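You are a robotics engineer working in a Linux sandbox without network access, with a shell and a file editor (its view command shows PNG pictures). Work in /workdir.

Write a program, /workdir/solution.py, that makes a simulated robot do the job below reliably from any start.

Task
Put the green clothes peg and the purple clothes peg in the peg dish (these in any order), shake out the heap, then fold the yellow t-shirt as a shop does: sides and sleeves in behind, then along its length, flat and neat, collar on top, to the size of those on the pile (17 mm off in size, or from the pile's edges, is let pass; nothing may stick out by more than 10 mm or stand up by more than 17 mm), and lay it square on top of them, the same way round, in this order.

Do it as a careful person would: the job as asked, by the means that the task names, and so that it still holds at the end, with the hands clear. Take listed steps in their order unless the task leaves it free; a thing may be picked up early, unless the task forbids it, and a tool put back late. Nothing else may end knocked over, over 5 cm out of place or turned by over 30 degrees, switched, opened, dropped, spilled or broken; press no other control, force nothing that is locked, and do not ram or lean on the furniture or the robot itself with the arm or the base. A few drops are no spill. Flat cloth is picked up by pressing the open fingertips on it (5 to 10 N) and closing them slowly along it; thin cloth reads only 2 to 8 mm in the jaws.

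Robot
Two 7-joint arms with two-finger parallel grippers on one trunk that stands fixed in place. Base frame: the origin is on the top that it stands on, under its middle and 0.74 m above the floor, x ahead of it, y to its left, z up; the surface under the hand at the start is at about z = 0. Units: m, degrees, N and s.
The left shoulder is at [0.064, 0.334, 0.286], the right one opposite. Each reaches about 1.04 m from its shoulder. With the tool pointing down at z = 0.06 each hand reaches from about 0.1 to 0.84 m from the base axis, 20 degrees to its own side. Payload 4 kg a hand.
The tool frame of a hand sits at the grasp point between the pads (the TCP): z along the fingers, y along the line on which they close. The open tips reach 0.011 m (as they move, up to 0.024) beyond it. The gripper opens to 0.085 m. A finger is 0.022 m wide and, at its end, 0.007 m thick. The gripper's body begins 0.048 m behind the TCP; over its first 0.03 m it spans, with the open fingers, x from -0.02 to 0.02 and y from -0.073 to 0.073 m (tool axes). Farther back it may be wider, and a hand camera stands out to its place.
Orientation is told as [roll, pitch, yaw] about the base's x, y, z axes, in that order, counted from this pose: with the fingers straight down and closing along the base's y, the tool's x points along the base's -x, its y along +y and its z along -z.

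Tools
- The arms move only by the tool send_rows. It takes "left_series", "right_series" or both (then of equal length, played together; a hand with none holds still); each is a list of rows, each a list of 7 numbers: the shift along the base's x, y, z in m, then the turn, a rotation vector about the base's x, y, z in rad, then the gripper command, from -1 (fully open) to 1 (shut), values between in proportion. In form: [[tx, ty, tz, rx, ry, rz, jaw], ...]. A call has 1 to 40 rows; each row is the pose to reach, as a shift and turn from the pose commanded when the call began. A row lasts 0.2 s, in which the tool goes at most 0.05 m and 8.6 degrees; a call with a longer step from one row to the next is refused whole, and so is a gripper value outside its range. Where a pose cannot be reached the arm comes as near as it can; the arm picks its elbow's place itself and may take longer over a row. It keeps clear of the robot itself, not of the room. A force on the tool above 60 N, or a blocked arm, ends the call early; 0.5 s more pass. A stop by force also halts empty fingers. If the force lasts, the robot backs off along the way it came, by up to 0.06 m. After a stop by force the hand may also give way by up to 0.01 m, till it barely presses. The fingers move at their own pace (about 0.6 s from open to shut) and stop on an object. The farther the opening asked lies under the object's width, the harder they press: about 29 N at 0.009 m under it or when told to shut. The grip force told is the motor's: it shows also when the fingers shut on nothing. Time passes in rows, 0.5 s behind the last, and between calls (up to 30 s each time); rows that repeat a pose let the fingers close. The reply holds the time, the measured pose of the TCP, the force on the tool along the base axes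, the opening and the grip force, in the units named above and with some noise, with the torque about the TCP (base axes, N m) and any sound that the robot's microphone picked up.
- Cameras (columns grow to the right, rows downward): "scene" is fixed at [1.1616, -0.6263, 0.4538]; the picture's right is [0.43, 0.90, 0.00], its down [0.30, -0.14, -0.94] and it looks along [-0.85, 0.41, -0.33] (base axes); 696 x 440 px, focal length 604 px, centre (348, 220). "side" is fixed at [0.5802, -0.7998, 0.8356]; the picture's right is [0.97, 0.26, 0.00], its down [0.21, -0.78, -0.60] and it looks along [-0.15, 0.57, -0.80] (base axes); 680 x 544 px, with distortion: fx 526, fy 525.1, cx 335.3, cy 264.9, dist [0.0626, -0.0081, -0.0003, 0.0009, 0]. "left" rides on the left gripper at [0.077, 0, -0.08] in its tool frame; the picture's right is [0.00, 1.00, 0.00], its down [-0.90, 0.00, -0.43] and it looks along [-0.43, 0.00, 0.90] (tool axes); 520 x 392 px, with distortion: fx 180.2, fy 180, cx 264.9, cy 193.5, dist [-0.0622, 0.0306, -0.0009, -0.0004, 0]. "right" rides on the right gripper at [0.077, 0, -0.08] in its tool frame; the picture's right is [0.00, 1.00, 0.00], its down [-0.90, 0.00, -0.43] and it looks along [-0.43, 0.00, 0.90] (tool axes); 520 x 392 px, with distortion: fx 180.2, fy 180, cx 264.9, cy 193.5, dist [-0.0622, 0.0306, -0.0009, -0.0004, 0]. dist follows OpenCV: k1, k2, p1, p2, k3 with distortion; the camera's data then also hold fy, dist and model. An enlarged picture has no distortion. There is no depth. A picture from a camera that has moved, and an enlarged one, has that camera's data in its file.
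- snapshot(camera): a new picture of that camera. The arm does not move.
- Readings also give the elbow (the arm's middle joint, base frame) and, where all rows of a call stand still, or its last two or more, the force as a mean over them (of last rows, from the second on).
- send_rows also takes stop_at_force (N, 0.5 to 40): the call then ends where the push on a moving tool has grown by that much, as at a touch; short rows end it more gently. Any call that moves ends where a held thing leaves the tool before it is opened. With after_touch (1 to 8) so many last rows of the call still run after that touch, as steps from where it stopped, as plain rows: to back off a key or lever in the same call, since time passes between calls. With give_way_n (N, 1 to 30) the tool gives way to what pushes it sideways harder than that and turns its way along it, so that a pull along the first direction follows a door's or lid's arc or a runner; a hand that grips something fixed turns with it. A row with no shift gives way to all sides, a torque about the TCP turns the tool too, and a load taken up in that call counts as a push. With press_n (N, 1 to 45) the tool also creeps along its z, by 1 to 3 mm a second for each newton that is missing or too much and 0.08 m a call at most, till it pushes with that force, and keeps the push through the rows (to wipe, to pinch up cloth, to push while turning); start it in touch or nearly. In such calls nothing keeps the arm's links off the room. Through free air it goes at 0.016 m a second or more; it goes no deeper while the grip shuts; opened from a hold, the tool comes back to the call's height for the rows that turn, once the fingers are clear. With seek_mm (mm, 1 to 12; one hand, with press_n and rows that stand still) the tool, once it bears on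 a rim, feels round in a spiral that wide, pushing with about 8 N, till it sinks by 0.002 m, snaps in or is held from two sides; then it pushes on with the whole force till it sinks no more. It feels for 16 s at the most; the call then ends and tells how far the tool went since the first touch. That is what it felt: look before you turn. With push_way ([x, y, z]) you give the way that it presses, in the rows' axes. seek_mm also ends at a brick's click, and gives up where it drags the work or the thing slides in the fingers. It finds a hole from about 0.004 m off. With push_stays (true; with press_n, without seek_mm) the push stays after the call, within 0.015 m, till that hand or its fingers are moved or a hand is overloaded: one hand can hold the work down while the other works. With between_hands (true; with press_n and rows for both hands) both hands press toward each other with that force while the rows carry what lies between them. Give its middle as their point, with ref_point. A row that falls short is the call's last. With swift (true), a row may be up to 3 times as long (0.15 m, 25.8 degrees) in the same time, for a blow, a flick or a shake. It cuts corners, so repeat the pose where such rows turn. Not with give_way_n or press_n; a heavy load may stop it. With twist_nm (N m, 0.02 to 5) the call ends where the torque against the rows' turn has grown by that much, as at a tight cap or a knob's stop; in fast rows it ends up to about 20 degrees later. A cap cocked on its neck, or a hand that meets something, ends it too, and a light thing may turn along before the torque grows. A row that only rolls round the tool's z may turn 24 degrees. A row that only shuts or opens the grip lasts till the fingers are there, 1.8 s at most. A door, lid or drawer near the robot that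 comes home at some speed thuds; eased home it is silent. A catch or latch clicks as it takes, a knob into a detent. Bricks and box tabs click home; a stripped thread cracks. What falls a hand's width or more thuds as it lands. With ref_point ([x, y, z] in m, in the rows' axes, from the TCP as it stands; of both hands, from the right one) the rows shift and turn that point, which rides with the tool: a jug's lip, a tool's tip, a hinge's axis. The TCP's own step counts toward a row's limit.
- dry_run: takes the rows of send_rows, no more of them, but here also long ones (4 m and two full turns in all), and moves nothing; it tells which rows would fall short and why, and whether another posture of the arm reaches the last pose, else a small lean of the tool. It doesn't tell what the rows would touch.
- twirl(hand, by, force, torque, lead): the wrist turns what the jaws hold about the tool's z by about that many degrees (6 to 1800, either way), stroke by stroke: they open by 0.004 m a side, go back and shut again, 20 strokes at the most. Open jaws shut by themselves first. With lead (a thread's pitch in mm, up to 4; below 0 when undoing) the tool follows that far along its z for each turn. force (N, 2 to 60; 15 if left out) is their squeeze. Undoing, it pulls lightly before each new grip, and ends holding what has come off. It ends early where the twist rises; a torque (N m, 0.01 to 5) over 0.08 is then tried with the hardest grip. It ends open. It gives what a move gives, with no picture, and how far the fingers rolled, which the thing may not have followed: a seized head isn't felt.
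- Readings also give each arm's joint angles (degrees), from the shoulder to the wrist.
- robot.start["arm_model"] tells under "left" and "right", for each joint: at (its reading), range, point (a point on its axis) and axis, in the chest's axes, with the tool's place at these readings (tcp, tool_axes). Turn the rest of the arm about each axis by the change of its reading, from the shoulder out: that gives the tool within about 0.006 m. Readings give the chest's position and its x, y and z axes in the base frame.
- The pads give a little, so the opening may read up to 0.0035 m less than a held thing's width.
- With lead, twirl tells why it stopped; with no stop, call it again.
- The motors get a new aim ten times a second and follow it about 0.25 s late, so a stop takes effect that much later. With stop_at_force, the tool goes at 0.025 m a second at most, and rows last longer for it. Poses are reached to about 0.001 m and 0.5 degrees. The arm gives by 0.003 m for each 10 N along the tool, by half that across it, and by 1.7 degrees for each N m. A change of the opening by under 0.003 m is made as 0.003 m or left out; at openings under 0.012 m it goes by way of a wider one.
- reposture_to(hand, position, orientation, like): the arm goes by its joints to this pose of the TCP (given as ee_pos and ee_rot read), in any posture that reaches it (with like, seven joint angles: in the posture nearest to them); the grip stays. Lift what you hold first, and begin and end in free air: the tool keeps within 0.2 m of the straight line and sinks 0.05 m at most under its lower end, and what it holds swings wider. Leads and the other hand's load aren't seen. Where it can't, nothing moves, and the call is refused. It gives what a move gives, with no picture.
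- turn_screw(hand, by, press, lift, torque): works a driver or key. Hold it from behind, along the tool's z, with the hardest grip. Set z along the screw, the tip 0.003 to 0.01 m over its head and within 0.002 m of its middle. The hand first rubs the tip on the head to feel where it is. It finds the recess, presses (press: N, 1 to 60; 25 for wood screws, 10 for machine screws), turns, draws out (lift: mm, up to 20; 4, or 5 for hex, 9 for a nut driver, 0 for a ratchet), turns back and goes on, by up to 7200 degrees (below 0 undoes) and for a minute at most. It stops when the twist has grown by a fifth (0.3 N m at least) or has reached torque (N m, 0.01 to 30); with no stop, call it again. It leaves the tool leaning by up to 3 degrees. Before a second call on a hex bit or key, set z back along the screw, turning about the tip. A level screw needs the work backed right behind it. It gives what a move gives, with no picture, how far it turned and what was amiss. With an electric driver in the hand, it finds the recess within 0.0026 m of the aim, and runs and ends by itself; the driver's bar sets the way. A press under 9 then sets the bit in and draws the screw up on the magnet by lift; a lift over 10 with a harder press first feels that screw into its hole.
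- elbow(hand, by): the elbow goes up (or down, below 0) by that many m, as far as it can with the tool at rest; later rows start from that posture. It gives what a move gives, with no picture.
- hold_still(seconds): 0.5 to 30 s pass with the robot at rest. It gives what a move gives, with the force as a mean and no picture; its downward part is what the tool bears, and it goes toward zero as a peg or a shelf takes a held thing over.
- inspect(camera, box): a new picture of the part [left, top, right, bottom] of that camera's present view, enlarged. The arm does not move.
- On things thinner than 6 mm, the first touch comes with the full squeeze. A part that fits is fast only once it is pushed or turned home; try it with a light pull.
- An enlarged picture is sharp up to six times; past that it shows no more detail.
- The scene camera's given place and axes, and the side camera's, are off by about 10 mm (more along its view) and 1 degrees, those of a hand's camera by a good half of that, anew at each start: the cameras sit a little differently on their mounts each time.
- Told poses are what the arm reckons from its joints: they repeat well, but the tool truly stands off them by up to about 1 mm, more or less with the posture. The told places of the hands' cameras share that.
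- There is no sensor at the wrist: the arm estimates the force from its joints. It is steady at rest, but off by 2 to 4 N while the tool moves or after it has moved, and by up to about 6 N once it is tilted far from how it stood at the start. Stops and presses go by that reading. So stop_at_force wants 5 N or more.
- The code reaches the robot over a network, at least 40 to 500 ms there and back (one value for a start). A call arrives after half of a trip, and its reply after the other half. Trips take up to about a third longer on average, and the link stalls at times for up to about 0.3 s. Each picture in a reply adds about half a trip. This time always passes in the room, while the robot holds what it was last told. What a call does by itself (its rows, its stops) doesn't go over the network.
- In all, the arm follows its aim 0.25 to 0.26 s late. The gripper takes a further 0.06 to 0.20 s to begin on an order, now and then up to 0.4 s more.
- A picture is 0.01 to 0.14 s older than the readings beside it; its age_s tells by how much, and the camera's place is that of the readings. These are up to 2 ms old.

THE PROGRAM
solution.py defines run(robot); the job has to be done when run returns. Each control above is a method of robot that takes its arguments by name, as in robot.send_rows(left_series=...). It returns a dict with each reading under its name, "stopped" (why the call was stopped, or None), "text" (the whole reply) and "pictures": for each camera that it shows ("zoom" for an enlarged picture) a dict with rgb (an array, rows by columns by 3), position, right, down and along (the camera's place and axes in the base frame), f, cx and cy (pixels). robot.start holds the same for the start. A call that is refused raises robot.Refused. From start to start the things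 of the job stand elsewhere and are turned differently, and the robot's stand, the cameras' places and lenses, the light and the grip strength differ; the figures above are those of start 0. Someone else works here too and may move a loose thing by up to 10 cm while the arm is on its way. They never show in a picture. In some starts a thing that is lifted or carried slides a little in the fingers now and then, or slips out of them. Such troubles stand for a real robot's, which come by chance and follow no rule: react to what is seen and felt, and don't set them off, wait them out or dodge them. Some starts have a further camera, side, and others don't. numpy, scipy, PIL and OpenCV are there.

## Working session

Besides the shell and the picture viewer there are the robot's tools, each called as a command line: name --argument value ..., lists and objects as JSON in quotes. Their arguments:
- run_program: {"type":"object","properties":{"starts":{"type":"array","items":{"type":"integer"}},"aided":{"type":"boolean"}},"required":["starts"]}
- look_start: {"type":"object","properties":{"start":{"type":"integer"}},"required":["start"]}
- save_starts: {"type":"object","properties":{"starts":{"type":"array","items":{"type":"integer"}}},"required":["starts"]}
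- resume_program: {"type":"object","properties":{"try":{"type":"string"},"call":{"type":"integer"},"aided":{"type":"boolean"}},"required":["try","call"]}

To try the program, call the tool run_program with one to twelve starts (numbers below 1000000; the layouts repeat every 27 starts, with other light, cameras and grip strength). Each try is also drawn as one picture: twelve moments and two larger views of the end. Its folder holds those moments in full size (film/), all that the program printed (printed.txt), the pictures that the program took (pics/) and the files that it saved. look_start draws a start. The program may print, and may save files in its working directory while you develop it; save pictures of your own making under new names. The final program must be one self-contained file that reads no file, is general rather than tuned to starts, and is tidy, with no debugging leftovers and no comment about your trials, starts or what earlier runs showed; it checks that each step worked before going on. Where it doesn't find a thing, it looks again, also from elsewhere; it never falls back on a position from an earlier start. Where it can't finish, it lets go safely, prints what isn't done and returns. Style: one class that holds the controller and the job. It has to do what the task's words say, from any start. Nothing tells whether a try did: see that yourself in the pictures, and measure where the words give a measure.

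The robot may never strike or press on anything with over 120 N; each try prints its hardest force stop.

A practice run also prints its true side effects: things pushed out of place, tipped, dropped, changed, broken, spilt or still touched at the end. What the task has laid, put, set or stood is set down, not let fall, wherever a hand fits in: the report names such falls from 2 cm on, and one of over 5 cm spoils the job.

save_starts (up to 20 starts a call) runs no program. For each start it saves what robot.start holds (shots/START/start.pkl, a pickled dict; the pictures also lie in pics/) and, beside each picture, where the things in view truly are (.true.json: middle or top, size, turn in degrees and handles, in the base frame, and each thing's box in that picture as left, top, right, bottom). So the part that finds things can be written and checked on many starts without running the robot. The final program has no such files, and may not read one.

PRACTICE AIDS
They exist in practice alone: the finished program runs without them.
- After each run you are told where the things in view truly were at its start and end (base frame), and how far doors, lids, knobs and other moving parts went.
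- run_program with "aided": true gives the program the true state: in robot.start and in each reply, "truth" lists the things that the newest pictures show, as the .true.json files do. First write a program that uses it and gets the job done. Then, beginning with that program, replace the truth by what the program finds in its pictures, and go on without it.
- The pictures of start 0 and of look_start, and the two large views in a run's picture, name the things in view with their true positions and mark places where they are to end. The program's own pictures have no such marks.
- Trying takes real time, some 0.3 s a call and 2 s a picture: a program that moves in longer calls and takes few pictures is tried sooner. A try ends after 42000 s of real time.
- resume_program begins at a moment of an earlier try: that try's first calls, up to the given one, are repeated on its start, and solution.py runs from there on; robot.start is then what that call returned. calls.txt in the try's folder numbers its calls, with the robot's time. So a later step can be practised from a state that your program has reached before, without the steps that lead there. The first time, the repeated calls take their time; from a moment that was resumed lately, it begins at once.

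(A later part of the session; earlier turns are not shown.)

```bash
cd /workdir && cat src/f_cloth.py
```

```text
    # ------------------------------------------------------------ cloth in the hands

    def top_at(self, point):
        return PILE_TOP if box_distance(self.pile, PILE, point[:2]) < 0.015 else self.floor_at(point)

    def holds_cloth(self, hands):
        return all(self.reading[hand + '_finger_gap'] > 0.0009 for hand in hands)

    def lies_as_seen(self, hand, grip, outline):
        """Whether the hand above a grip sees the cloth's edge where the outline has it."""
        cells = raster(grip, 0.09, 0.001)
        colour, seen = self.view(self.picture(hand), cells, self.top_at(grip) + 0.005)
        cloth = closed(opened(tinted(colour, 'yellow'), 2), 4)
        off = ndimage.distance_transform_edt(cloth) + ndimage.distance_transform_edt(~cloth)
        near = outline[np.linalg.norm(outline - outer(grip, (0, -0.02)), axis=1) < 0.035]
        column, row = np.int32((near - cells[0, 0]) * 1000).T
        off = off[row, column][seen[row, column]]
        self.say('edge', hand, len(off), np.median(off) if len(off) else None)  # DEV
        return len(off) < 5 or np.median(off) < 11

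    def pinch(self, path, grips, outline, inset=INSET, tilt=0, z=0.0015):
        """Takes the cloth at the start of a path: the outer finger, lower by `tilt`, gathers its edge against the inner one."""
        own = {hand: min(grips, key=lambda grip: np.linalg.norm(grip[:2] - p[:2])) for hand, p in path[0].items()}
        gap = inset + 0.01
        start = ease({hand: changed(p, xy=outer(own[hand], (0, -gap / 3)), lean=toward(own[hand][2]) * tilt)
                      for hand, p in path[0].items()}, True)[1]

        def jaws(opening, up):
            return {hand: resting(changed(p, xy=outer(own[hand], (0, -opening / 2 - 0.001)), gap=opening), self.top_at(p) + up)
                    for hand, p in start.items()}

        self.home()
        if not (self.approach([jaws(gap, 0)] + path[1:], 0.08, gap)
                and all(self.lies_as_seen(hand, grip, outline) for hand, grip in own.items())):
            return False
        if self.move([ease(jaws(gap, 0.03))[1]]) and self.move([jaws(gap, z)] * 2, 0.012):
            self.move([jaws(gap * part, z) for part in (0.7, 0.4, 0.15, 0, 0)])
            if self.holds_cloth(own):
                return True
        self.move([jaws(gap, 0.006)] * 2 + [jaws(gap, 0.06)], 0.03)
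        return False

    def release(self, hands, way, z, wipe=0.01, gap=0.024):
        """Opens the fingers, strokes the edge that they held toward the heading `way`, presses it down to z and rises."""
        apart, level = {}, {}
        for hand in hands:
            p = self.at[hand]
            out = np.r_[toward(way + wrap(2 * (p[5] + 90 - way)) / 2), 0]
            apart[hand] = resting(changed(p, out * gap / 2, gap=gap), p[2])
            level[hand] = changed(apart[hand], out * wipe, lean=(0, 0))
        level = ease(level, True)[1]
        self.move([apart, apart, level, {hand: resting(p, z) for hand, p in level.items()}], 0.02, persist=1)
        self.move([ease(self.shifted(hands, z=z + rise))[1] for rise in (0.03, 0.08)], 0.03, persist=1)

    # ------------------------------------------------------------ spreading the shirt

    def shirt_in(self, picture, z):
        """The shirt's outline, its hem if that shows, and whether its print shows. None unless it is all in view."""
        cells = raster(self.places['yellow'], 0.42, 0.001)
        colour, seen = self.view(picture, cells, z)
        yellow = largest(closed(opened(tinted(colour, 'yellow') & self.on_counter(cells, -0.1), 3), 4))
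        if yellow.sum() < 8000:
            return None
        hull = cv2.fillConvexPoly(np.zeros(seen.shape, 'u1'), cv2.convexHull(cv2.findNonZero(np.uint8(yellow))), 1) > 0
        printed = opened((tinted(colour, 'green') | tinted(colour, 'blue') | tinted(colour, 'red')) & hull
                         & ((box_distance(self.board, BOARD, cells) > 0.01) | (z > PILE_TOP)), 2)
        mask = ndimage.binary_fill_holes(largest(closed(yellow | printed, 4)))
        self.places['yellow'] = np.array(cv2.minEnclosingCircle(np.float32(cells[mask]))[0])
        if (ndimage.binary_dilation(mask, iterations=3) & ~seen).any():
            return None
        outline = outline_of(mask, cells)
        self.dev_view(colour, cells, outline)  # DEV
        return outline, find_hem(outline, colour, cells), (printed & mask).sum() > 100

    def see_shirt(self, half, z=0.005):
        return self.find('yellow', half, z, lambda picture: self.shirt_in(picture, z))

    def room_for(self, shape, drop, grips):
        """For each heading a cost and the frame in which a shape, and grips on it, have most room on the counter."""
        def hard(points):
            return np.min([box_distance(self.board, BOARD, points), *(np.linalg.norm(points - foot, axis=-1) - 0.05 for foot in FEET)], 0)

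        def ledge(points):
            return -box_distance(self.counter, self.counter_size, points)

        middle = np.array([0, shape[:, 1].mean()])
        body = np.vstack([along(shape, 0.03), along(shape * [0.45, 1], 0.06)])
        swept = np.vstack([body, [(x, drop + 0.05) for x in (-0.15, 0, 0.15)]])
        centres = raster((0.4, 0), 0.45, 0.01).reshape(-1, 2)
        centres = centres[(hard(centres) > 0.12) & (ledge(centres) > 0.1) & (centres[:, 0] > 0.12)]
        for angle in range(-180, 180, 15):
            on = [centres[:, None] + outer(np.array([0, 0, angle]), points - middle) for points in (swept, body, grips)]
            margin = np.min([hard(on[0]).min(1), ledge(on[1]).min(1) + 0.04, ledge(on[2]).min(1)], 0)
            cramped = np.maximum(0.27 - np.linalg.norm(on[2], axis=-1), 0).max(1)
            far = np.maximum(np.linalg.norm(on[0][:, -2], axis=-1) - 0.6, 0)
            k = (np.minimum(margin, 0.03) - 0.1 * (cramped + far) - 0.02 * np.linalg.norm(centres - [0.38, 0], axis=1)).argmax()
            yield 40 * max(0.025 - margin[k], 0), moved(np.array([*centres[k], angle]), *-middle)

    def plan_sites(self):
        """Notes where the shirt could lie to be folded, by how much room there is and how well the arms get at it."""
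        self.sites = []
        for cost, site in sorted(self.room_for(SHIRT, LENGTH, mirrored([(0.165, 0), (0.22, 0.31), (0.07, LENGTH)])), key=lambda found: found[0]):
            outline = along(outer(site, SHIRT), 0.002)
            packet = moved(site, 0, LENGTH - PILE[1] / 2)
            works = [side_tracks(site, side_grips(outline, site, side), side * PILE[0] / 2) for side in (-1, 1)]
            works += [length_tracks(site, end_grips(outline, site, -1, INSET), LENGTH - PILE[1]),
                      [track[5:] for track in lay_tracks(hem_grips(outline, along(outer(site, [(-HEM / 2, 0), (HEM / 2, 0)]), 0.002)),
                                                         moved(site, 0, INSET), HEM - 0.028, LENGTH - INSET, 0.47)]]
            limit = min([found[0] for found in self.sites] + [12]) + 2
            for tracks in works:
                if cost < limit:
                    cost += share([track[::2] for track in tracks], firm=() if tracks is works[-1] else (0,))[0]
            if cost < limit:
                cost += self.plan_stack(along(outer(packet, CORNERS[[0, 1, 2, 3, 0]] * PILE), 0.002), packet, PILE)[0] / 3
                self.sites.append((cost, site))
        self.sites.sort(key=lambda found: found[0])
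        self.say('sites', [(round(c, 2), s.round(3).tolist()) for c, s in self.sites])  # DEV

    def plan_lay(self, options, span, drop, height):
        """Cost, path, grips and site of the easiest of several lays, each given by a cost, grips and a site."""
        best = np.inf, None, None, None
        for cost, grips, site in sorted(options, key=lambda option: option[0]):
            if cost < min(best[0], 12):
                more, path = share(lay_tracks(grips, site, span, drop, height))
                best = min(best, (cost + more, path, grips, site), key=lambda found: found[0])
        self.say('lay', best[0], best[2], best[3])  # DEV
        return best

    def draw_out(self, path, site, widest, shake):
        """Lifts the pinched shirt, pulls it taut between the hands, shakes it and draws it out on the counter."""
        lifted = self.move(path[1:4], 0.04, persist=1) and self.holds_cloth(HANDS)
        across = unit(path[3]['left'][:2] - path[3]['right'][:2])

        def apart(poses, span):
            middle = (poses['left'][:2] + poses['right'][:2]) / 2
            return ease({hand: changed(poses[hand], xy=middle + across * side * span / 2, lean=(0, 0))
                         for hand, side in zip(HANDS, (1, -1))})[1]

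        if lifted:
            self.move([apart(path[3], widest)], 0.02, stop_at_force=5)
        span = np.linalg.norm(self.at['left'][:2] - self.at['right'][:2]) - 0.012
        self.say('span', span + 0.012)  # DEV
        top = apart(path[3], span)
        self.move([top])
        if lifted and shake:
            down = {hand: changed(p, (*-toward(site[2]) * 0.04, -0.07)) for hand, p in top.items()}
            self.move([down, top] * 3 + [top] * 2, swift=True)
        self.dev_shot(top['left'][:3] / 2 + top['right'][:3] / 2 - [0, 0, 0.22], 0.65)  # DEV
        self.move([apart(poses, span) for poses in path[5:-1]], 0.035, persist=2)
        self.release(HANDS, site[2] + 180, 0.004, 0.025)

    def fetch(self, outline, goal):
        """Pulls the shirt with one hand a stretch toward a place where both hands reach it."""
        tip = outline[np.linalg.norm(outline - goal, axis=1).argmin()]
        grip = min(tip_grips(outline, 0), key=lambda grip: np.linalg.norm(grip[:2] - tip))
        way = unit(goal - grip[:2]) * np.clip(np.linalg.norm(goal - grip[:2]), 0.08, 0.2)
        cost, path = share([[pose(grip[:2] + way * k, z, grip[2]) for k, z in ((0, 0), (0.2, 0.03), (1, 0.03), (1, 0.005))]])
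        self.say('fetch', cost, grip, way)  # DEV
        if cost < 3 and self.pinch(path, [grip], outline, INSET + 0.004):
            self.move(path[1:], 0.03, persist=1)
            self.release(path[0], grip[2] + 180, 0.004, 0.025)
            self.places['yellow'] = self.places['yellow'] + way / 2

    def spread(self):
        """Shakes the shirt out and lays it flat, face down. Gives its outline and its frame."""
        half, tries, slack = 0.2, 0, 0.013
        for attempt in range(9):
            outline, hem, face_up = self.see_shirt(half)
            shirt = fit_shirt(outline)
            edge = along(SHIRT, 0.01)
            off, body = np.abs(depth_in(outline, outer(shirt, edge))), np.abs(edge[:, 0]) < 0.165
            self.say('shirt', shirt, 'body', np.percentile(off[body], (50, 90, 100)), 'sleeves', off[~body & (edge[:, 0] < 0)].max(), off[~body & (edge[:, 0] > 0)].max(), 'hem', hem is not None, 'up', face_up, sorted(DEBUG)[:2]); DEBUG.clear()  # DEV
            self.dev_frame(shirt); self.keep()  # DEV
            if not face_up and np.percentile(off[body], 90) < slack and off[body].max() < 2.5 * slack and off.max() < 0.09:
                return outline, shirt
            if np.percentile(off[body], 70) < 0.02:
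                hem = stretch_between(outline, *outer(shirt, [(-HEM / 2, 0), (HEM / 2, 0)]))
            by_hem = hem is not None and len(hem) > 100
            if by_hem:
                grips = hem_grips(outline, hem)[::-1 if face_up else 1]
                cost, path, grips, site = self.plan_lay([(cost, grips, moved(site, 0, INSET)) for cost, site in self.sites],
                                                        HEM - 0.028, LENGTH - INSET, 0.47)
            else:
                grips, goal = tip_grips(outline, tries // 2), self.sites[0][1]
                cost, path, grips, site = self.plan_lay(
                    [(cost + abs(wrap(site[2] - goal[2])) / 90 + 2 * swap, grips[::-1] if swap else grips, site) for swap in (0, 1)
                     for cost, site in self.room_for(DRAPED, 0.30, mirrored([(0.16, 0.31), (0.2, 0.0)]))], 0.42, 0.30, 0.42)
                tries += 1
            if path is None or ease({hand: changed(p, lean=(0, 0)) for hand, p in path[0].items()}, True)[0] > 1.2:
                self.fetch(outline, outer(self.sites[0][1], (0, LENGTH / 2)))
                half, tries = 0.3, 0
            elif self.pinch(path, grips, outline, INSET + 0.004 * (not by_hem)):
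                slack += 0.003 * by_hem
                self.draw_out(path, site, HEM - 0.012 if by_hem else 0.48, not by_hem)
                half, self.places['yellow'] = 0.3, outer(site, (0, 0.19 if by_hem else 0.12))
        raise RuntimeError('the shirt does not lie flat')

    # ------------------------------------------------------------ folding it

    def fold(self, tracks, grips, outline, inset=INSET, tilt=0):
        """Pinches the cloth, carries it along the tracks and lets it go. False if it could not be taken."""
        cost, path = share(tracks)
        self.say('fold', cost, grips)  # DEV
        if cost > 4 or not self.pinch(path, grips, outline, inset, tilt):
            return False
        self.move(path[1:], 0.035, persist=1)
        if tilt: self.dev_shot([*self.places['yellow'], 0.03], 0.5)  # DEV
        self.release(path[0], grips[0][2], 0.002 + 0.003 * bool(tilt), self.knob('wipe', 0.01))
        return True

    def fold_side(self, outline, shirt, side, line, other=-1):
        """Folds one side and its sleeve in; the shirt's left edge is at x = `other`. Gives the new outline and frame."""
        edge = along(np.maximum(SHIRT, (other, 0)), 0.01)
        for _ in range(4):
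            grips = [grip for grip in side_grips(outline, shirt, side) if side * (inner(shirt, grip[:2])[0] - line) > 0.008]
            if not grips:
                return outline, shirt
            self.fold(side_tracks(shirt, grips, line), grips, outline, 0.022)
            outline = self.see_shirt(0.28)[0]
            shirt = fit_edges(outline, shirt, edge[(side * edge[:, 0] < 0.07) & (np.abs(edge[:, 0]) < 0.165)])
            x, y = inner(shirt, outline).T  # DEV
            self.dev_frame(shirt); self.say('side', side, line, shirt, [np.round((x[np.abs(y - k) < 0.005].min(), x[np.abs(y - k) < 0.005].max()), 4).tolist() for k in (0.02, 0.1, 0.2, 0.28, 0.34, 0.38)]); self.keep()  # DEV
        raise RuntimeError('a side of the shirt cannot be folded in')

    def fold_length(self, outline, shirt):
        """Folds the hem up behind the shoulders. Gives the new outline."""
        for _ in range(3):
            strip, size = straighten(shirt, outline, (0.1, 0.8))
            y = inner(strip, outline)[:, 1]
            grips = end_grips(outline, strip, -1, 0.022)
            self.say('strip', strip, size, np.percentile(y, 4))  # DEV
            if self.fold(length_tracks(strip, grips, (np.percentile(y, 4) + y.max() - self.knob('short', 0.015)) / 2), grips, outline, 0.022, 6):
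                self.places['yellow'] = outer(strip, (0, 0.11))
                outline = self.see_shirt(0.18, 0.012)[0]
                self.say('folded', inner(strip, outline).min(0), inner(strip, outline).max(0))  # DEV
                return outline
            outline = self.see_shirt(0.28)[0]
        raise RuntimeError('the shirt cannot be folded along its length')

    def plan_stack(self, outline, packet, size):
        """Cost, path and grips of the easiest way to take the folded shirt and turn it over onto the pile."""
        pile, best = self.pile, (np.inf, None, None)
        if self.knob('end', 1) < 0: packet, pile = moved(packet, turn=180), moved(pile, turn=180)  # DEV
        grips = corner_grips(outline, packet, self.knob('slant', 45), self.knob('inset', 0.034), self.knob('back', 0.03), self.knob('side_in', 0))
        for turn in wrap(pile[2] + 180 - packet[2]) + np.array([0, -360, 360]):
            if abs(turn) < 230:
                cost, path = share(hang_tracks(grips, packet, pile, size[1], turn, self.knob('sag', 25), self.knob('flat', 25)))
                best = min(best, (cost, path, grips), key=lambda found: found[0])
        return best

    def stack(self, outline, shirt):
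        for _ in range(3):
            self.find('blue', 0.24, PILE_TOP, self.measure_pile)
            packet, size = packet_of(outline, shirt[2])
            cost, path, grips = self.plan_stack(outline, packet, size)
            self.say('packet', packet, size, cost); self.keep()  # DEV
            if self.pinch(path, grips, outline, self.knob('inset', 0.034) + self.knob('more', 0.003), 10, 0.0):
                self.dev_shot([*packet[:2], 0.03], 0.35)  # DEV
                self.move(path[1:3], 0.035, persist=1)  # DEV
                self.dev_shot(path[2]['left'][:3] / 2 + path[2]['right'][:3] / 2 - [0, 0, 0.1], 0.4)  # DEV
                self.move(path[3:-5], 0.035, persist=1)
                self.dev_shot(path[-6]['left'][:3] / 2 + path[-6]['right'][:3] / 2 - [0, 0, 0.12], 0.45)  # DEV
                self.move(path[-5:-3], 0.03, persist=1)  # DEV
                self.dev_shot([*self.pile[:2], 0.09], 0.4)  # DEV
                self.move(path[-3:], 0.03, persist=1)
                self.dev_shot([*self.pile[:2], 0.06], 0.35)  # DEV
                self.release(HANDS, self.pile[2] + 90 - 90 * self.knob('end', 1), PILE_TOP - 0.004, self.knob('wipe2', 0.015))
                self.places['yellow'] = self.pile[:2]
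                outline = self.see_shirt(0.18, PILE_TOP + 0.012)[0]
                packet, size = packet_of(outline, self.pile[2])
                self.say('placed', inner(self.pile, packet[:2]), wrap(packet[2] - self.pile[2]), size, inner(self.pile, outline).min(0), inner(self.pile, outline).max(0)); self.keep()  # DEV
                return
            outline = self.see_shirt(0.18, 0.012)[0]
        raise RuntimeError('the folded shirt cannot be taken up')

    def fold_shirt(self):
        self.plan_sites()
        outline, shirt = self.spread()
        line = self.knob('line', 0.088)
        outline, shirt = self.fold_side(outline, shirt, -1, -line)
        x, y = inner(shirt, outline).T
        first = np.median([x[np.abs(y - level) < 0.005].min() for level in np.arange(0.03, 0.38, 0.02)])
        outline, shirt = self.fold_side(outline, shirt, 1, line + np.clip(first + line + 0.002, -0.008, 0.008), first)
        self.stack(self.fold_length(outline, shirt), shirt)
```

```bash
cd /workdir && cat src/d_things.py
```

```text
# ---------------------------------------------------------------- the things

BOARD_TOP, PILE_TOP, DISH_FLOOR, DISH_RIM = 0.012, 0.054, 0.004, 0.030
BOARD, PILE, DISH = (0.24, 0.36), (0.189, 0.229), (0.08, 0.11)
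PEGS = ('green', 'purple')
FEET = np.array([[0, 0], [0.06, 0.33], [0.06, -0.33]])      # where the robot stands on the counter


def mirrored(half):
    return np.vstack([half, np.array(half)[::-1] * [-1, 1]])


def along(polygon, step):
    """Points about `step` apart along a line of points."""
    run = np.r_[0, np.cumsum(np.linalg.norm(np.diff(polygon, axis=0), axis=1))]
    return np.transpose([np.interp(np.arange(0, run[-1], step), run, values) for values in np.transpose(polygon)])


# The shirt lying flat, from the middle of its hem, and as it lies when it has been drawn out by its cuffs.
SHIRT = mirrored([(0, 0), (0.155, 0), (0.16, 0.255), (0.20, 0.255), (0.245, 0.325), (0.135, 0.40), (0.05, 0.44), (0, 0.43)])
DRAPED = mirrored([(0, -0.01), (0.23, -0.01), (0.23, 0.06), (0.17, 0.09), (0.17, 0.32), (0, 0.32)])
HEM, LENGTH = 0.31, 0.44
INSET = 0.024       # how much cloth a pinch gathers from an edge


# ---------------------------------------------------------------- the shirt's outline


def outline_of(mask, cells):
    """Points 2 mm apart round a patch, anticlockwise."""
    contour = max(cv2.findContours(np.uint8(mask), cv2.RETR_EXTERNAL, cv2.CHAIN_APPROX_NONE)[0], key=len)[:, 0]
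    points = along(ndimage.gaussian_filter1d(cells[contour[:, 1], contour[:, 0]], 1.5, axis=0, mode='wrap'), 0.002)
    return points if cv2.contourArea(np.float32(points), True) > 0 else points[::-1]


def depth_in(polygon, points):
    """How far points lie inside a polygon; below 0 outside."""
    polygon = np.float32(polygon * 1000)
    return np.array([cv2.pointPolygonTest(polygon, (x * 1000, y * 1000), True) for x, y in points]) / 1000


def corners_of(outline, reach=16):
    """Indices of an outline's convex corners, and its inner angle everywhere."""
    angle = (heading((np.roll(outline, reach, 0) - outline).T) - heading((np.roll(outline, -reach, 0) - outline).T)) % 360
    return np.flatnonzero((angle == ndimage.minimum_filter1d(angle, 2 * reach + 1, mode='wrap')) & (angle < 140)), angle


def seam_strength(edge, colour, cells):
    """How clearly a dark line of stitches runs a finger's width inside a stretch of outline."""
    inward = toward(heading((edge[10:] - edge[:-10]).T) + 90).T
    spots = edge[5:-5, None] + inward[:, None] * np.arange(0.003, 0.028, 0.001)[:, None]
    shade = cv2.remap(np.float32(np.log(colour[..., :2].mean(2) + 0.05)), np.float32((spots - cells[0, 0]) * 1000), None, cv2.INTER_LINEAR)
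    shade = ndimage.uniform_filter1d(shade, 15, axis=0)
    return np.median((np.minimum(shade[:, :-8], shade[:, 8:]) - shade[:, 4:-4]).max(1))


def find_hem(outline, colour, cells):
    """The stretch of outline between two corners that is as long, straight and stitched as the hem, or None."""
    corners, angle = corners_of(outline)
    best = 1.1, None
    for i, j in itertools.permutations(corners, 2):
        edge = np.roll(outline, -i, 0)[:(j - i) % len(outline) + 1]
        length, span = 0.002 * len(edge), np.linalg.norm(edge[-1] - edge[0])
        if span > 0.18 and length < HEM + 0.07:
            cost = (abs(length - HEM) / 0.05 + (length - span) / 0.05 + (abs(angle[i] - 90) + abs(angle[j] - 90)) / 80
                    + 2 - min(seam_strength(edge, colour, cells) / 0.03, 2))
            DEBUG.append((round(cost, 2), round(length, 3), round(span, 3), int(angle[i]), int(angle[j]), round(float(seam_strength(edge, colour, cells)), 3)))  # DEV
            best = min(best, (cost, edge), key=lambda found: found[0])
    return best[1] if cv2.contourArea(np.float32(outline)) > 0.085 else None


def fit_edges(outline, start, points):
    """The frame near `start` in which points lie best on an outline."""
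    def placed(values):
        return moved(start, *(values - 1) * [0.1, 0.1, 30])
    return placed(least_squares(lambda values: depth_in(outline, outer(placed(values), points)), np.ones(3),
                                loss='cauchy', f_scale=0.004, diff_step=0.004).x)


def fit_shirt(outline):
    """The frame in which the flat shirt fits an outline best."""
    edge = along(SHIRT, 0.015)
    middle = outline.mean(0)
    tries = [moved(np.array([*middle, angle]), *-edge.mean(0)) for angle in range(0, 360, 10)]
    frame = min(tries, key=lambda frame: np.abs(depth_in(outline, outer(frame, edge))).mean())
    return fit_edges(outline, frame, edge[np.abs(edge[:, 0]) < 0.165])


def stretch_between(outline, a, b):
    """The outline from its corner nearest a to its corner nearest b."""
    corners = corners_of(outline)[0]
    i, j = (corners[np.linalg.norm(outline[corners] - point, axis=1).argmin()] for point in (a, b))
    return np.roll(outline, -i, 0)[:(j - i) % len(outline) + 1]


def edge_grip(outline, point, inward, inset=INSET):
    """The frame `inset` inside the outline's edge, on the line through a point; its y axis points into the cloth."""
    frame = np.array([*point[:2], inward])
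    x, y = inner(frame, outline).T
    near = (np.abs(x) < 0.004) & (np.abs(y) < 0.05)
    return moved(frame, 0, (y[near].min() if near.any() else 0) + inset)


def hem_grips(outline, hem):
    """Grips on the hem's left and right corner, as seen looking into the cloth."""
    return [edge_grip(outline, hem[k], heading(b - a) + 90) for k, a, b in ((7, hem[4], hem[30]), (-8, hem[-31], hem[-5]))]


def tip_grips(outline, rank):
    """Grips on two corners of the outline that lie far apart, the one farther from the robot first."""
    corners = outline[corners_of(outline, 8)[0]]
    pairs = sorted(itertools.combinations(corners if len(corners) > 1 else outline[::20], 2), key=lambda ab: -np.linalg.norm(ab[0] - ab[1]))
    a, b = sorted(pairs[rank % len(pairs)], key=lambda point: -np.linalg.norm(point))
    grips = []
    for tip, other in (a, b), (b, a):
        close = outline[np.linalg.norm(outline - tip, axis=1) < 0.03]
        grips.append(edge_grip(outline, close.mean(0), heading(other - tip), INSET + 0.004))
    return grips


# ---------------------------------------------------------------- ways of the fingertips with cloth


def pair_track(grips, middle, turn, span, z):
    """Poses for two hands that took these grips, with the line between them turned, moved and `span` long."""
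    line = toward(heading(grips[1][:2] - grips[0][:2]) + turn)
    return [pose(middle + line * side * span / 2, z, grip[2] + turn) for side, grip in zip((-1, 1), grips)]


def lay_tracks(grips, site, span, drop, height):
    """Lifts cloth by two grips and draws it out down the y axis of a site, the first grip on the left."""
    middle, gap = (grips[0][:2] + grips[1][:2]) / 2, np.linalg.norm(grips[1][:2] - grips[0][:2])
    turn = wrap(site[2] - 90 - heading(grips[1][:2] - grips[0][:2]))
    top = outer(site, (0, drop + 0.04))
    steps = [(middle + (top - middle) * k, turn * k, gap, z) for k, z in ((0, 0), (0.1, 0.5 * height), (0.5, height), (1, height))]
    steps += [(outer(site, (0, y)), turn, span, z)
              for y, z in ((drop + 0.04, height), (drop + 0.04, drop + 0.03), (0.6 * drop, 0.57 * drop), (0.04, 0.025), (0, 0.005), (-0.035, 0.005))]
    return list(zip(*[pair_track(grips, *step) for step in steps]))


def fold_track(grip, reach, z, rise=0.75):
    """Carries a grip over in an arc to where it lands, `reach` along its y axis and at height z."""
    return [pose(outer(grip, (0, reach * k)), z * max(k, 0) + rise * reach / 2 * up, grip[2], 0, -toward(grip[2]) * lean)
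            for k, up, lean in ((-0.02 / reach, 0, 0), (0.17, 0.72, 0), (0.5, 1, 0), (0.85, 0.62, 10), (1, 0, 15))]


def side_grips(outline, shirt, side):
    """Grips on the hem corner and on the cuff of one side (-1 left, 1 right) of a shirt that lies flat."""
    x, y = inner(shirt, outline).T
    corner, cuff = (side * x - y).argmax(), (side * x - np.maximum(0.24 - y, 0) + 0.1 * y).argmax()
    return [edge_grip(outline, outer(shirt, (x[k], y[k] + shift)), shirt[2] + side * 90, inset)
            for k, shift, inset in ((corner, 0.014, 0.02), (cuff, -0.012, INSET))]


def side_tracks(shirt, grips, line):
    """Folds a side in on a line (x in the shirt's frame)."""
    return [fold_track(grip, 2 * abs(inner(shirt, grip[:2])[0] - line), 0.009) for grip in grips]


def end_grips(outline, frame, end, inset):
    """Grips on both corners at one end (-1 or 1, along the frame's y) of a shirt whose sides are folded in."""
    y = end * (end * inner(frame, outline)[:, 1]).max()
    return [edge_grip(outline, outer(frame, (x, y)), frame[2] + 90 + 90 * end, inset) for x in (-0.073, 0.073)]


def length_tracks(strip, grips, line):
    """Folds an end over on a line (y in the strip's frame)."""
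    return [fold_track(grip, 2 * abs(inner(strip, grip[:2])[1] - line), 0.016, 0.62) for grip in grips]


def corner_grips(outline, packet, slant, inset, back=0.03, side_in=0.0):
    """Grips, slanting inward, on the corners where the folded shirt's hem and shoulders lie on each other."""
    x, y = inner(packet, outline).T
    across, lengthwise = inset * toward(90 - slant)
    level = y.max() - back - lengthwise
    return [moved(packet, side * ((side * x[np.abs(y - level) < 0.01]).max() - max(across, side_in)), level, 180 - side * slant) for side in (-1, 1)]


def hang_tracks(grips, packet, pile, length, turn, sag=25, flat=25):
    """Lifts the folded shirt by two grips till it hangs, turns it, and tips it over onto the pile, fold first."""
    level = inner(packet, grips[0][:2])[1]
    drop = length / 2 + level
    start, end = moved(packet, 0, level), np.array([*outer(pile, (0, level)), packet[2] + turn])
    lifted, over = moved(start, 0, -0.75 * drop), moved(end, 0, drop)
    steps = [(moved(start, 0, 0.01), 0, 0, 0), (moved(start, 0, -0.25 * drop), 0.55 * drop, 45, 0), (lifted, drop + 0.03, 90, 0)]
    steps += [(lifted + (over - lifted) * k, drop + 0.1, 90, 0) for k in np.linspace(0.2, 1, 2 + int(abs(turn) / 25))]
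    steps += [(moved(end, 0, y * drop), PILE_TOP + 0.008 + z * drop, tip, lean * flat) for y, z, tip, lean in
              ((1, 1.02, 90, 0), (0.72, 0.9, 110, 0.2), (0.4, 0.68, 135, 0.5), (0.15, 0.36, 160, 0.8), (0.03, 0.12, 175, 1), (0, 0, 180, 1))]
    tracks = []
    for grip in grips:
        x, slant = inner(packet, grip[:2])[0], wrap(grip[2] - packet[2] - 180)
        tracks.append([pose(outer(frame, (x, 0)), z, frame[2] + 180 + slant * toward(tip)[0], 0,
                            toward(frame[2] + 90) * np.sign(x) * sag * toward(tip)[1] + toward(frame[2] - slant) * lean)
                       for frame, z, tip, lean in steps])
    return tracks


def packet_of(outline, collar):
    """Frame and size of the folded shirt, whose collar is about toward this heading."""
    frame = tight_box(outline)[0]
    frame[2] += 90 * np.round((collar - frame[2]) / 90)
    return straighten(frame, outline, (0.15, 0.8))
```

run_program --starts '[179,42,70,103,121,135]' --aided true

```text
start 179: the program ran to its end; ended at 423 s after 233 calls; force stops 0; side effects: none; picture: runs/014_start179/film.png
truly, at the start (base frame, m): green clothes peg middle [0.509, -0.315, 0.021], turned 3.0 degrees; peg dish top [0.661, -0.307, 0.016], turned -177.0 degrees; purple clothes peg middle [0.559, -0.312, 0.021], turned 3.0 degrees; yellow t-shirt middle [0.577, 0.26, 0.032], its own corners (two of the hem, then the upper outer ends) [[0.583, 0.18, 0.001], [0.573, 0.253, 0.001], [0.674, 0.311, 0.001], [0.501, 0.203, 0.001]], the middle of its top edge [0.598, 0.344, 0.005], 21% lying open; folded blue t-shirt middle [0.596, -0.128, 0.043], turned 4.0 degrees; laundry board middle [0.597, -0.18, 0.006], turned 3.0 degrees; peg dish middle [0.661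, -0.307, 0.027], turned 3.0 degrees; folded red t-shirt middle [0.592, -0.119, 0.022], turned 2.0 degrees
truly, at the end (base frame, m): green clothes peg middle [0.661, -0.322, 0.025], turned -85.0 degrees; peg dish top [0.66, -0.306, 0.016], turned -177.0 degrees; purple clothes peg middle [0.659, -0.291, 0.025], turned 92.0 degrees; yellow t-shirt middle [0.599, -0.139, 0.069], its own corners (two of the hem, then the upper outer ends) [[0.559, -0.052, 0.064], [0.613, -0.056, 0.065], [0.564, -0.137, 0.071], [0.528, -0.125, 0.081]], the middle of its top edge [0.598, -0.029, 0.071], 25% lying open; folded blue t-shirt middle [0.596, -0.128, 0.043], turned 4.0 degrees; laundry board middle [0.597, -0.18, 0.006], turned 3.0 degrees; folded red t-shirt middle [0.592, -0.119, 0.022], turned 2.0 degrees; peg dish middle [0.66, -0.306, 0.027], turned 3.0 degrees
took 4219 s ....................................................................................................................................................................................................................................................................................................................................................................................................................................................................................................................................................................................................................................................................................................................................................................................................................................................................................................................................................................................................................................................................................................................................................................................................................................................................................................................................................

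start 42: the program ran to its end; ended at 455 s after 235 calls; force stops 0; side effects: none; picture: runs/014_start42/film.png
truly, at the start (base frame, m): green clothes peg middle [0.262, -0.584, 0.021], turned -47.0 degrees; peg dish top [0.366, -0.694, 0.016], turned 133.0 degrees; purple clothes peg middle [0.296, -0.62, 0.021], turned -47.0 degrees; yellow t-shirt middle [0.71, -0.236, 0.032], its own corners (two of the hem, then the upper outer ends) [[0.651, -0.29, 0.001], [0.703, -0.238, 0.001], [0.81, -0.282, 0.001], [0.619, -0.211, 0.001]], the middle of its top edge [0.79, -0.201, 0.005], 21% lying open; folded blue t-shirt middle [0.461, -0.53, 0.043], turned -46.0 degrees; peg dish middle [0.366, -0.694, 0.027], turned -47.0 degrees; laundry board middle [0.422, -0.563, 0.006], turned -47.0 degrees; folded red t-shirt middle [0.466, -0.525, 0.022], turned -47.0 degrees
truly, at the end (base frame, m): green clothes peg middle [0.376, -0.682, 0.025], turned 41.0 degrees; peg dish top [0.365, -0.696, 0.016], turned 134.0 degrees; purple clothes peg middle [0.353, -0.705, 0.025], turned 44.0 degrees; yellow t-shirt middle [0.393, -0.5, 0.054], its own corners (two of the hem, then the upper outer ends) [[0.501, -0.489, 0.06], [0.522, -0.49, 0.07], [0.374, -0.43, 0.021], [0.316, -0.505, 0.06]], the middle of its top edge [0.299, -0.419, 0.014], 29% lying open; folded blue t-shirt middle [0.461, -0.53, 0.043], turned -46.0 degrees; folded red t-shirt middle [0.466, -0.525, 0.022], turned -47.0 degrees; laundry board middle [0.422, -0.563, 0.006], turned -47.0 degrees
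took 4147 s ....................................................................................................................................................................................................................................................................................................................................................................................................................................................................................................................................................................................................................................................................................................................................................................................................................................................................................................................................................................................................................................................................................................................................................................................................................................................................................................................................................

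start 70: the program ran to its end; ended at 521 s after 279 calls; force stops 0; side effects: none; picture: runs/014_start70/film.png
truly, at the start (base frame, m): green clothes peg middle [0.142, -0.53, 0.018], turned 147.0 degrees; peg dish top [0.261, -0.613, 0.016], turned 140.0 degrees; purple clothes peg middle [0.183, -0.547, 0.021], turned -40.0 degrees; yellow t-shirt middle [0.543, -0.145, 0.032], its own corners (two of the hem, then the upper outer ends) [[0.497, -0.211, 0.001], [0.536, -0.149, 0.001], [0.651, -0.167, 0.001], [0.448, -0.141, 0.001]], the middle of its top edge [0.612, -0.093, 0.005], 20% lying open; peg dish middle [0.261, -0.613, 0.027], turned -40.0 degrees
truly, at the end (base frame, m): green clothes peg middle [0.274, -0.592, 0.022], turned 92.0 degrees; peg dish top [0.262, -0.611, 0.016], turned 140.0 degrees; purple clothes peg middle [0.254, -0.624, 0.025], turned 50.0 degrees; yellow t-shirt middle [0.256, -0.399, 0.046], its own corners (two of the hem, then the upper outer ends) [[0.338, -0.387, 0.062], [0.397, -0.399, 0.063], [0.19, -0.354, 0.011], [0.243, -0.357, 0.043]], the middle of its top edge [0.183, -0.304, 0.002], 31% lying open; folded blue t-shirt middle [0.336, -0.439, 0.043], turned -39.0 degrees; folded red t-shirt middle [0.338, -0.428, 0.022], turned -41.0 degrees; laundry board middle [0.301, -0.477, 0.006], turned -40.0 degrees
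took 4429 s ....................................................................................................................................................................................................................................................................................................................................................................................................................................................................................................................................................................................................................................................................................................................................................................................................................................................................................................................................................................................................................................................................................................................................................................................................................................................................................................................................................

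start 103: the program ran to its end; ended at 408 s after 236 calls; force stops 0; side effects: none; picture: runs/014_start103/film.png
truly, at the start (base frame, m): green clothes peg middle [0.496, -0.31, 0.018], turned 56.0 degrees; peg dish top [0.656, -0.328, 0.016], turned 178.0 degrees; purple clothes peg middle [0.554, -0.325, 0.021], turned -2.0 degrees; yellow t-shirt middle [0.541, 0.247, 0.032], its own corners (two of the hem, then the upper outer ends) [[0.525, 0.169, 0.001], [0.536, 0.241, 0.001], [0.649, 0.269, 0.001], [0.452, 0.214, 0.001]], the middle of its top edge [0.585, 0.322, 0.005], 21% lying open; folded blue t-shirt middle [0.607, -0.145, 0.043], turned -1.0 degrees; laundry board middle [0.603, -0.197, 0.006], turned -2.0 degrees; peg dish middle [0.656, -0.328, 0.027], turned -2.0 degrees; folded red t-shirt middle [0.607, -0.138, 0.022], turned -3.0 degrees
truly, at the end (base frame, m): green clothes peg middle [0.654, -0.348, 0.022], turned 1.0 degrees; peg dish top [0.655, -0.328, 0.016], turned 178.0 degrees; purple clothes peg middle [0.656, -0.312, 0.025], turned 88.0 degrees; yellow t-shirt middle [0.627, -0.187, 0.074], its own corners (two of the hem, then the upper outer ends) [[0.59, -0.094, 0.058], [0.629, -0.082, 0.064], [0.609, -0.2, 0.097], [0.639, -0.15, 0.066]], the middle of its top edge [0.694, -0.152, 0.101], 27% lying open; folded blue t-shirt middle [0.607, -0.145, 0.043], turned -1.0 degrees; laundry board middle [0.603, -0.197, 0.006], turned -2.0 degrees; peg dish middle [0.655, -0.328, 0.027], turned -2.0 degrees; folded red t-shirt middle [0.607, -0.138, 0.022], turned -3.0 degrees
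took 3994 s ....................................................................................................................................................................................................................................................................................................................................................................................................................................................................................................................................................................................................................................................................................................................................................................................................................................................................................................................................................................................................................................................................................................................................................................................................................................................................................................................................................

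start 121: the program ran to its end; ended at 397 s after 238 calls; force stops 0; side effects: none; picture: runs/014_start121/film.png
truly, at the start (base frame, m): green clothes peg middle [0.606, -0.342, 0.018], turned 154.0 degrees; peg dish top [0.77, -0.314, 0.016], turned -179.0 degrees; purple clothes peg middle [0.688, -0.342, 0.018], turned 152.0 degrees; yellow t-shirt middle [0.663, 0.222, 0.032], its own corners (two of the hem, then the upper outer ends) [[0.683, 0.145, 0.001], [0.661, 0.215, 0.001], [0.751, 0.289, 0.001], [0.598, 0.153, 0.001]], the middle of its top edge [0.67, 0.309, 0.005], 21% lying open; folded blue t-shirt middle [0.711, -0.134, 0.043], turned 2.0 degrees; laundry board middle [0.71, -0.185, 0.006], turned 1.0 degrees; folded red t-shirt middle [0.708, -0.124, 0.022], turned 1.0 degrees; peg dish middle [0.77, -0.314, 0.027], turned 1.0 degrees
truly, at the end (base frame, m): green clothes peg middle [0.748, -0.31, 0.022], turned -108.0 degrees; peg dish top [0.75, -0.29, 0.016], turned -178.0 degrees; purple clothes peg middle [0.747, -0.278, 0.022], turned -108.0 degrees; yellow t-shirt middle [0.432, 0.092, 0.008], its own corners (two of the hem, then the upper outer ends) [[0.513, 0.296, 0.007], [0.537, 0.277, 0.017], [0.366, 0.01, 0.016], [0.43, -0.029, 0.018]], the middle of its top edge [0.346, -0.088, 0.002], 53% lying open
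Not done: the shirt cannot be folded along its length
took 3363 s ....................................................................................................................................................................................................................................................................................................................................................................................................................................................................................................................................................................................................................................................................................................................................................................................................................................................................................................................................................................................................................................................................................................................................................................................................................................................................................................................................................

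start 135: the program ran to its end; ended at 413 s after 247 calls; force stops 0; side effects: none; picture: runs/014_start135/film.png
truly, at the start (base frame, m): green clothes peg middle [0.28, -0.494, 0.021], turned -51.0 degrees; peg dish top [0.375, -0.613, 0.016], turned 129.0 degrees; purple clothes peg middle [0.311, -0.533, 0.021], turned -51.0 degrees; yellow t-shirt middle [0.709, -0.103, 0.032], its own corners (two of the hem, then the upper outer ends) [[0.66, -0.165, 0.001], [0.702, -0.106, 0.001], [0.816, -0.132, 0.001], [0.615, -0.093, 0.001]], the middle of its top edge [0.782, -0.056, 0.005], 20% lying open; folded blue t-shirt middle [0.482, -0.457, 0.043], turned -51.0 degrees; peg dish middle [0.375, -0.613, 0.027], turned -51.0 degrees; folded red t-shirt middle [0.49, -0.455, 0.022], turned -52.0 degrees; laundry board middle [0.441, -0.487, 0.006], turned -51.0 degrees
truly, at the end (base frame, m): green clothes peg middle [0.393, -0.568, 0.025], turned 41.0 degrees; peg dish top [0.38, -0.579, 0.016], turned 134.0 degrees; purple clothes peg middle [0.37, -0.592, 0.025], turned -136.0 degrees; yellow t-shirt middle [0.461, -0.456, 0.068], its own corners (two of the hem, then the upper outer ends) [[0.503, -0.367, 0.061], [0.554, -0.435, 0.057], [0.476, -0.416, 0.078], [0.518, -0.466, 0.062]], the middle of its top edge [0.545, -0.365, 0.055], 29% lying open; folded blue t-shirt middle [0.479, -0.437, 0.043], turned -52.0 degrees; folded red t-shirt middle [0.484, -0.417, 0.022], turned -49.0 degrees; laundry board middle [0.437, -0.448, 0.006], turned -47.0 degrees; peg dish middle [0.38, -0.579, 0.027], turned -46.0 degrees
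took 3975 s ....................................................................................................................................................................................................................................................................................................................................................................................................................................................................................................................................................................................................................................................................................................................................................................................................................................................................................................................................................................................................................................................................................................................................................................................................................................................................................................................................................
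```

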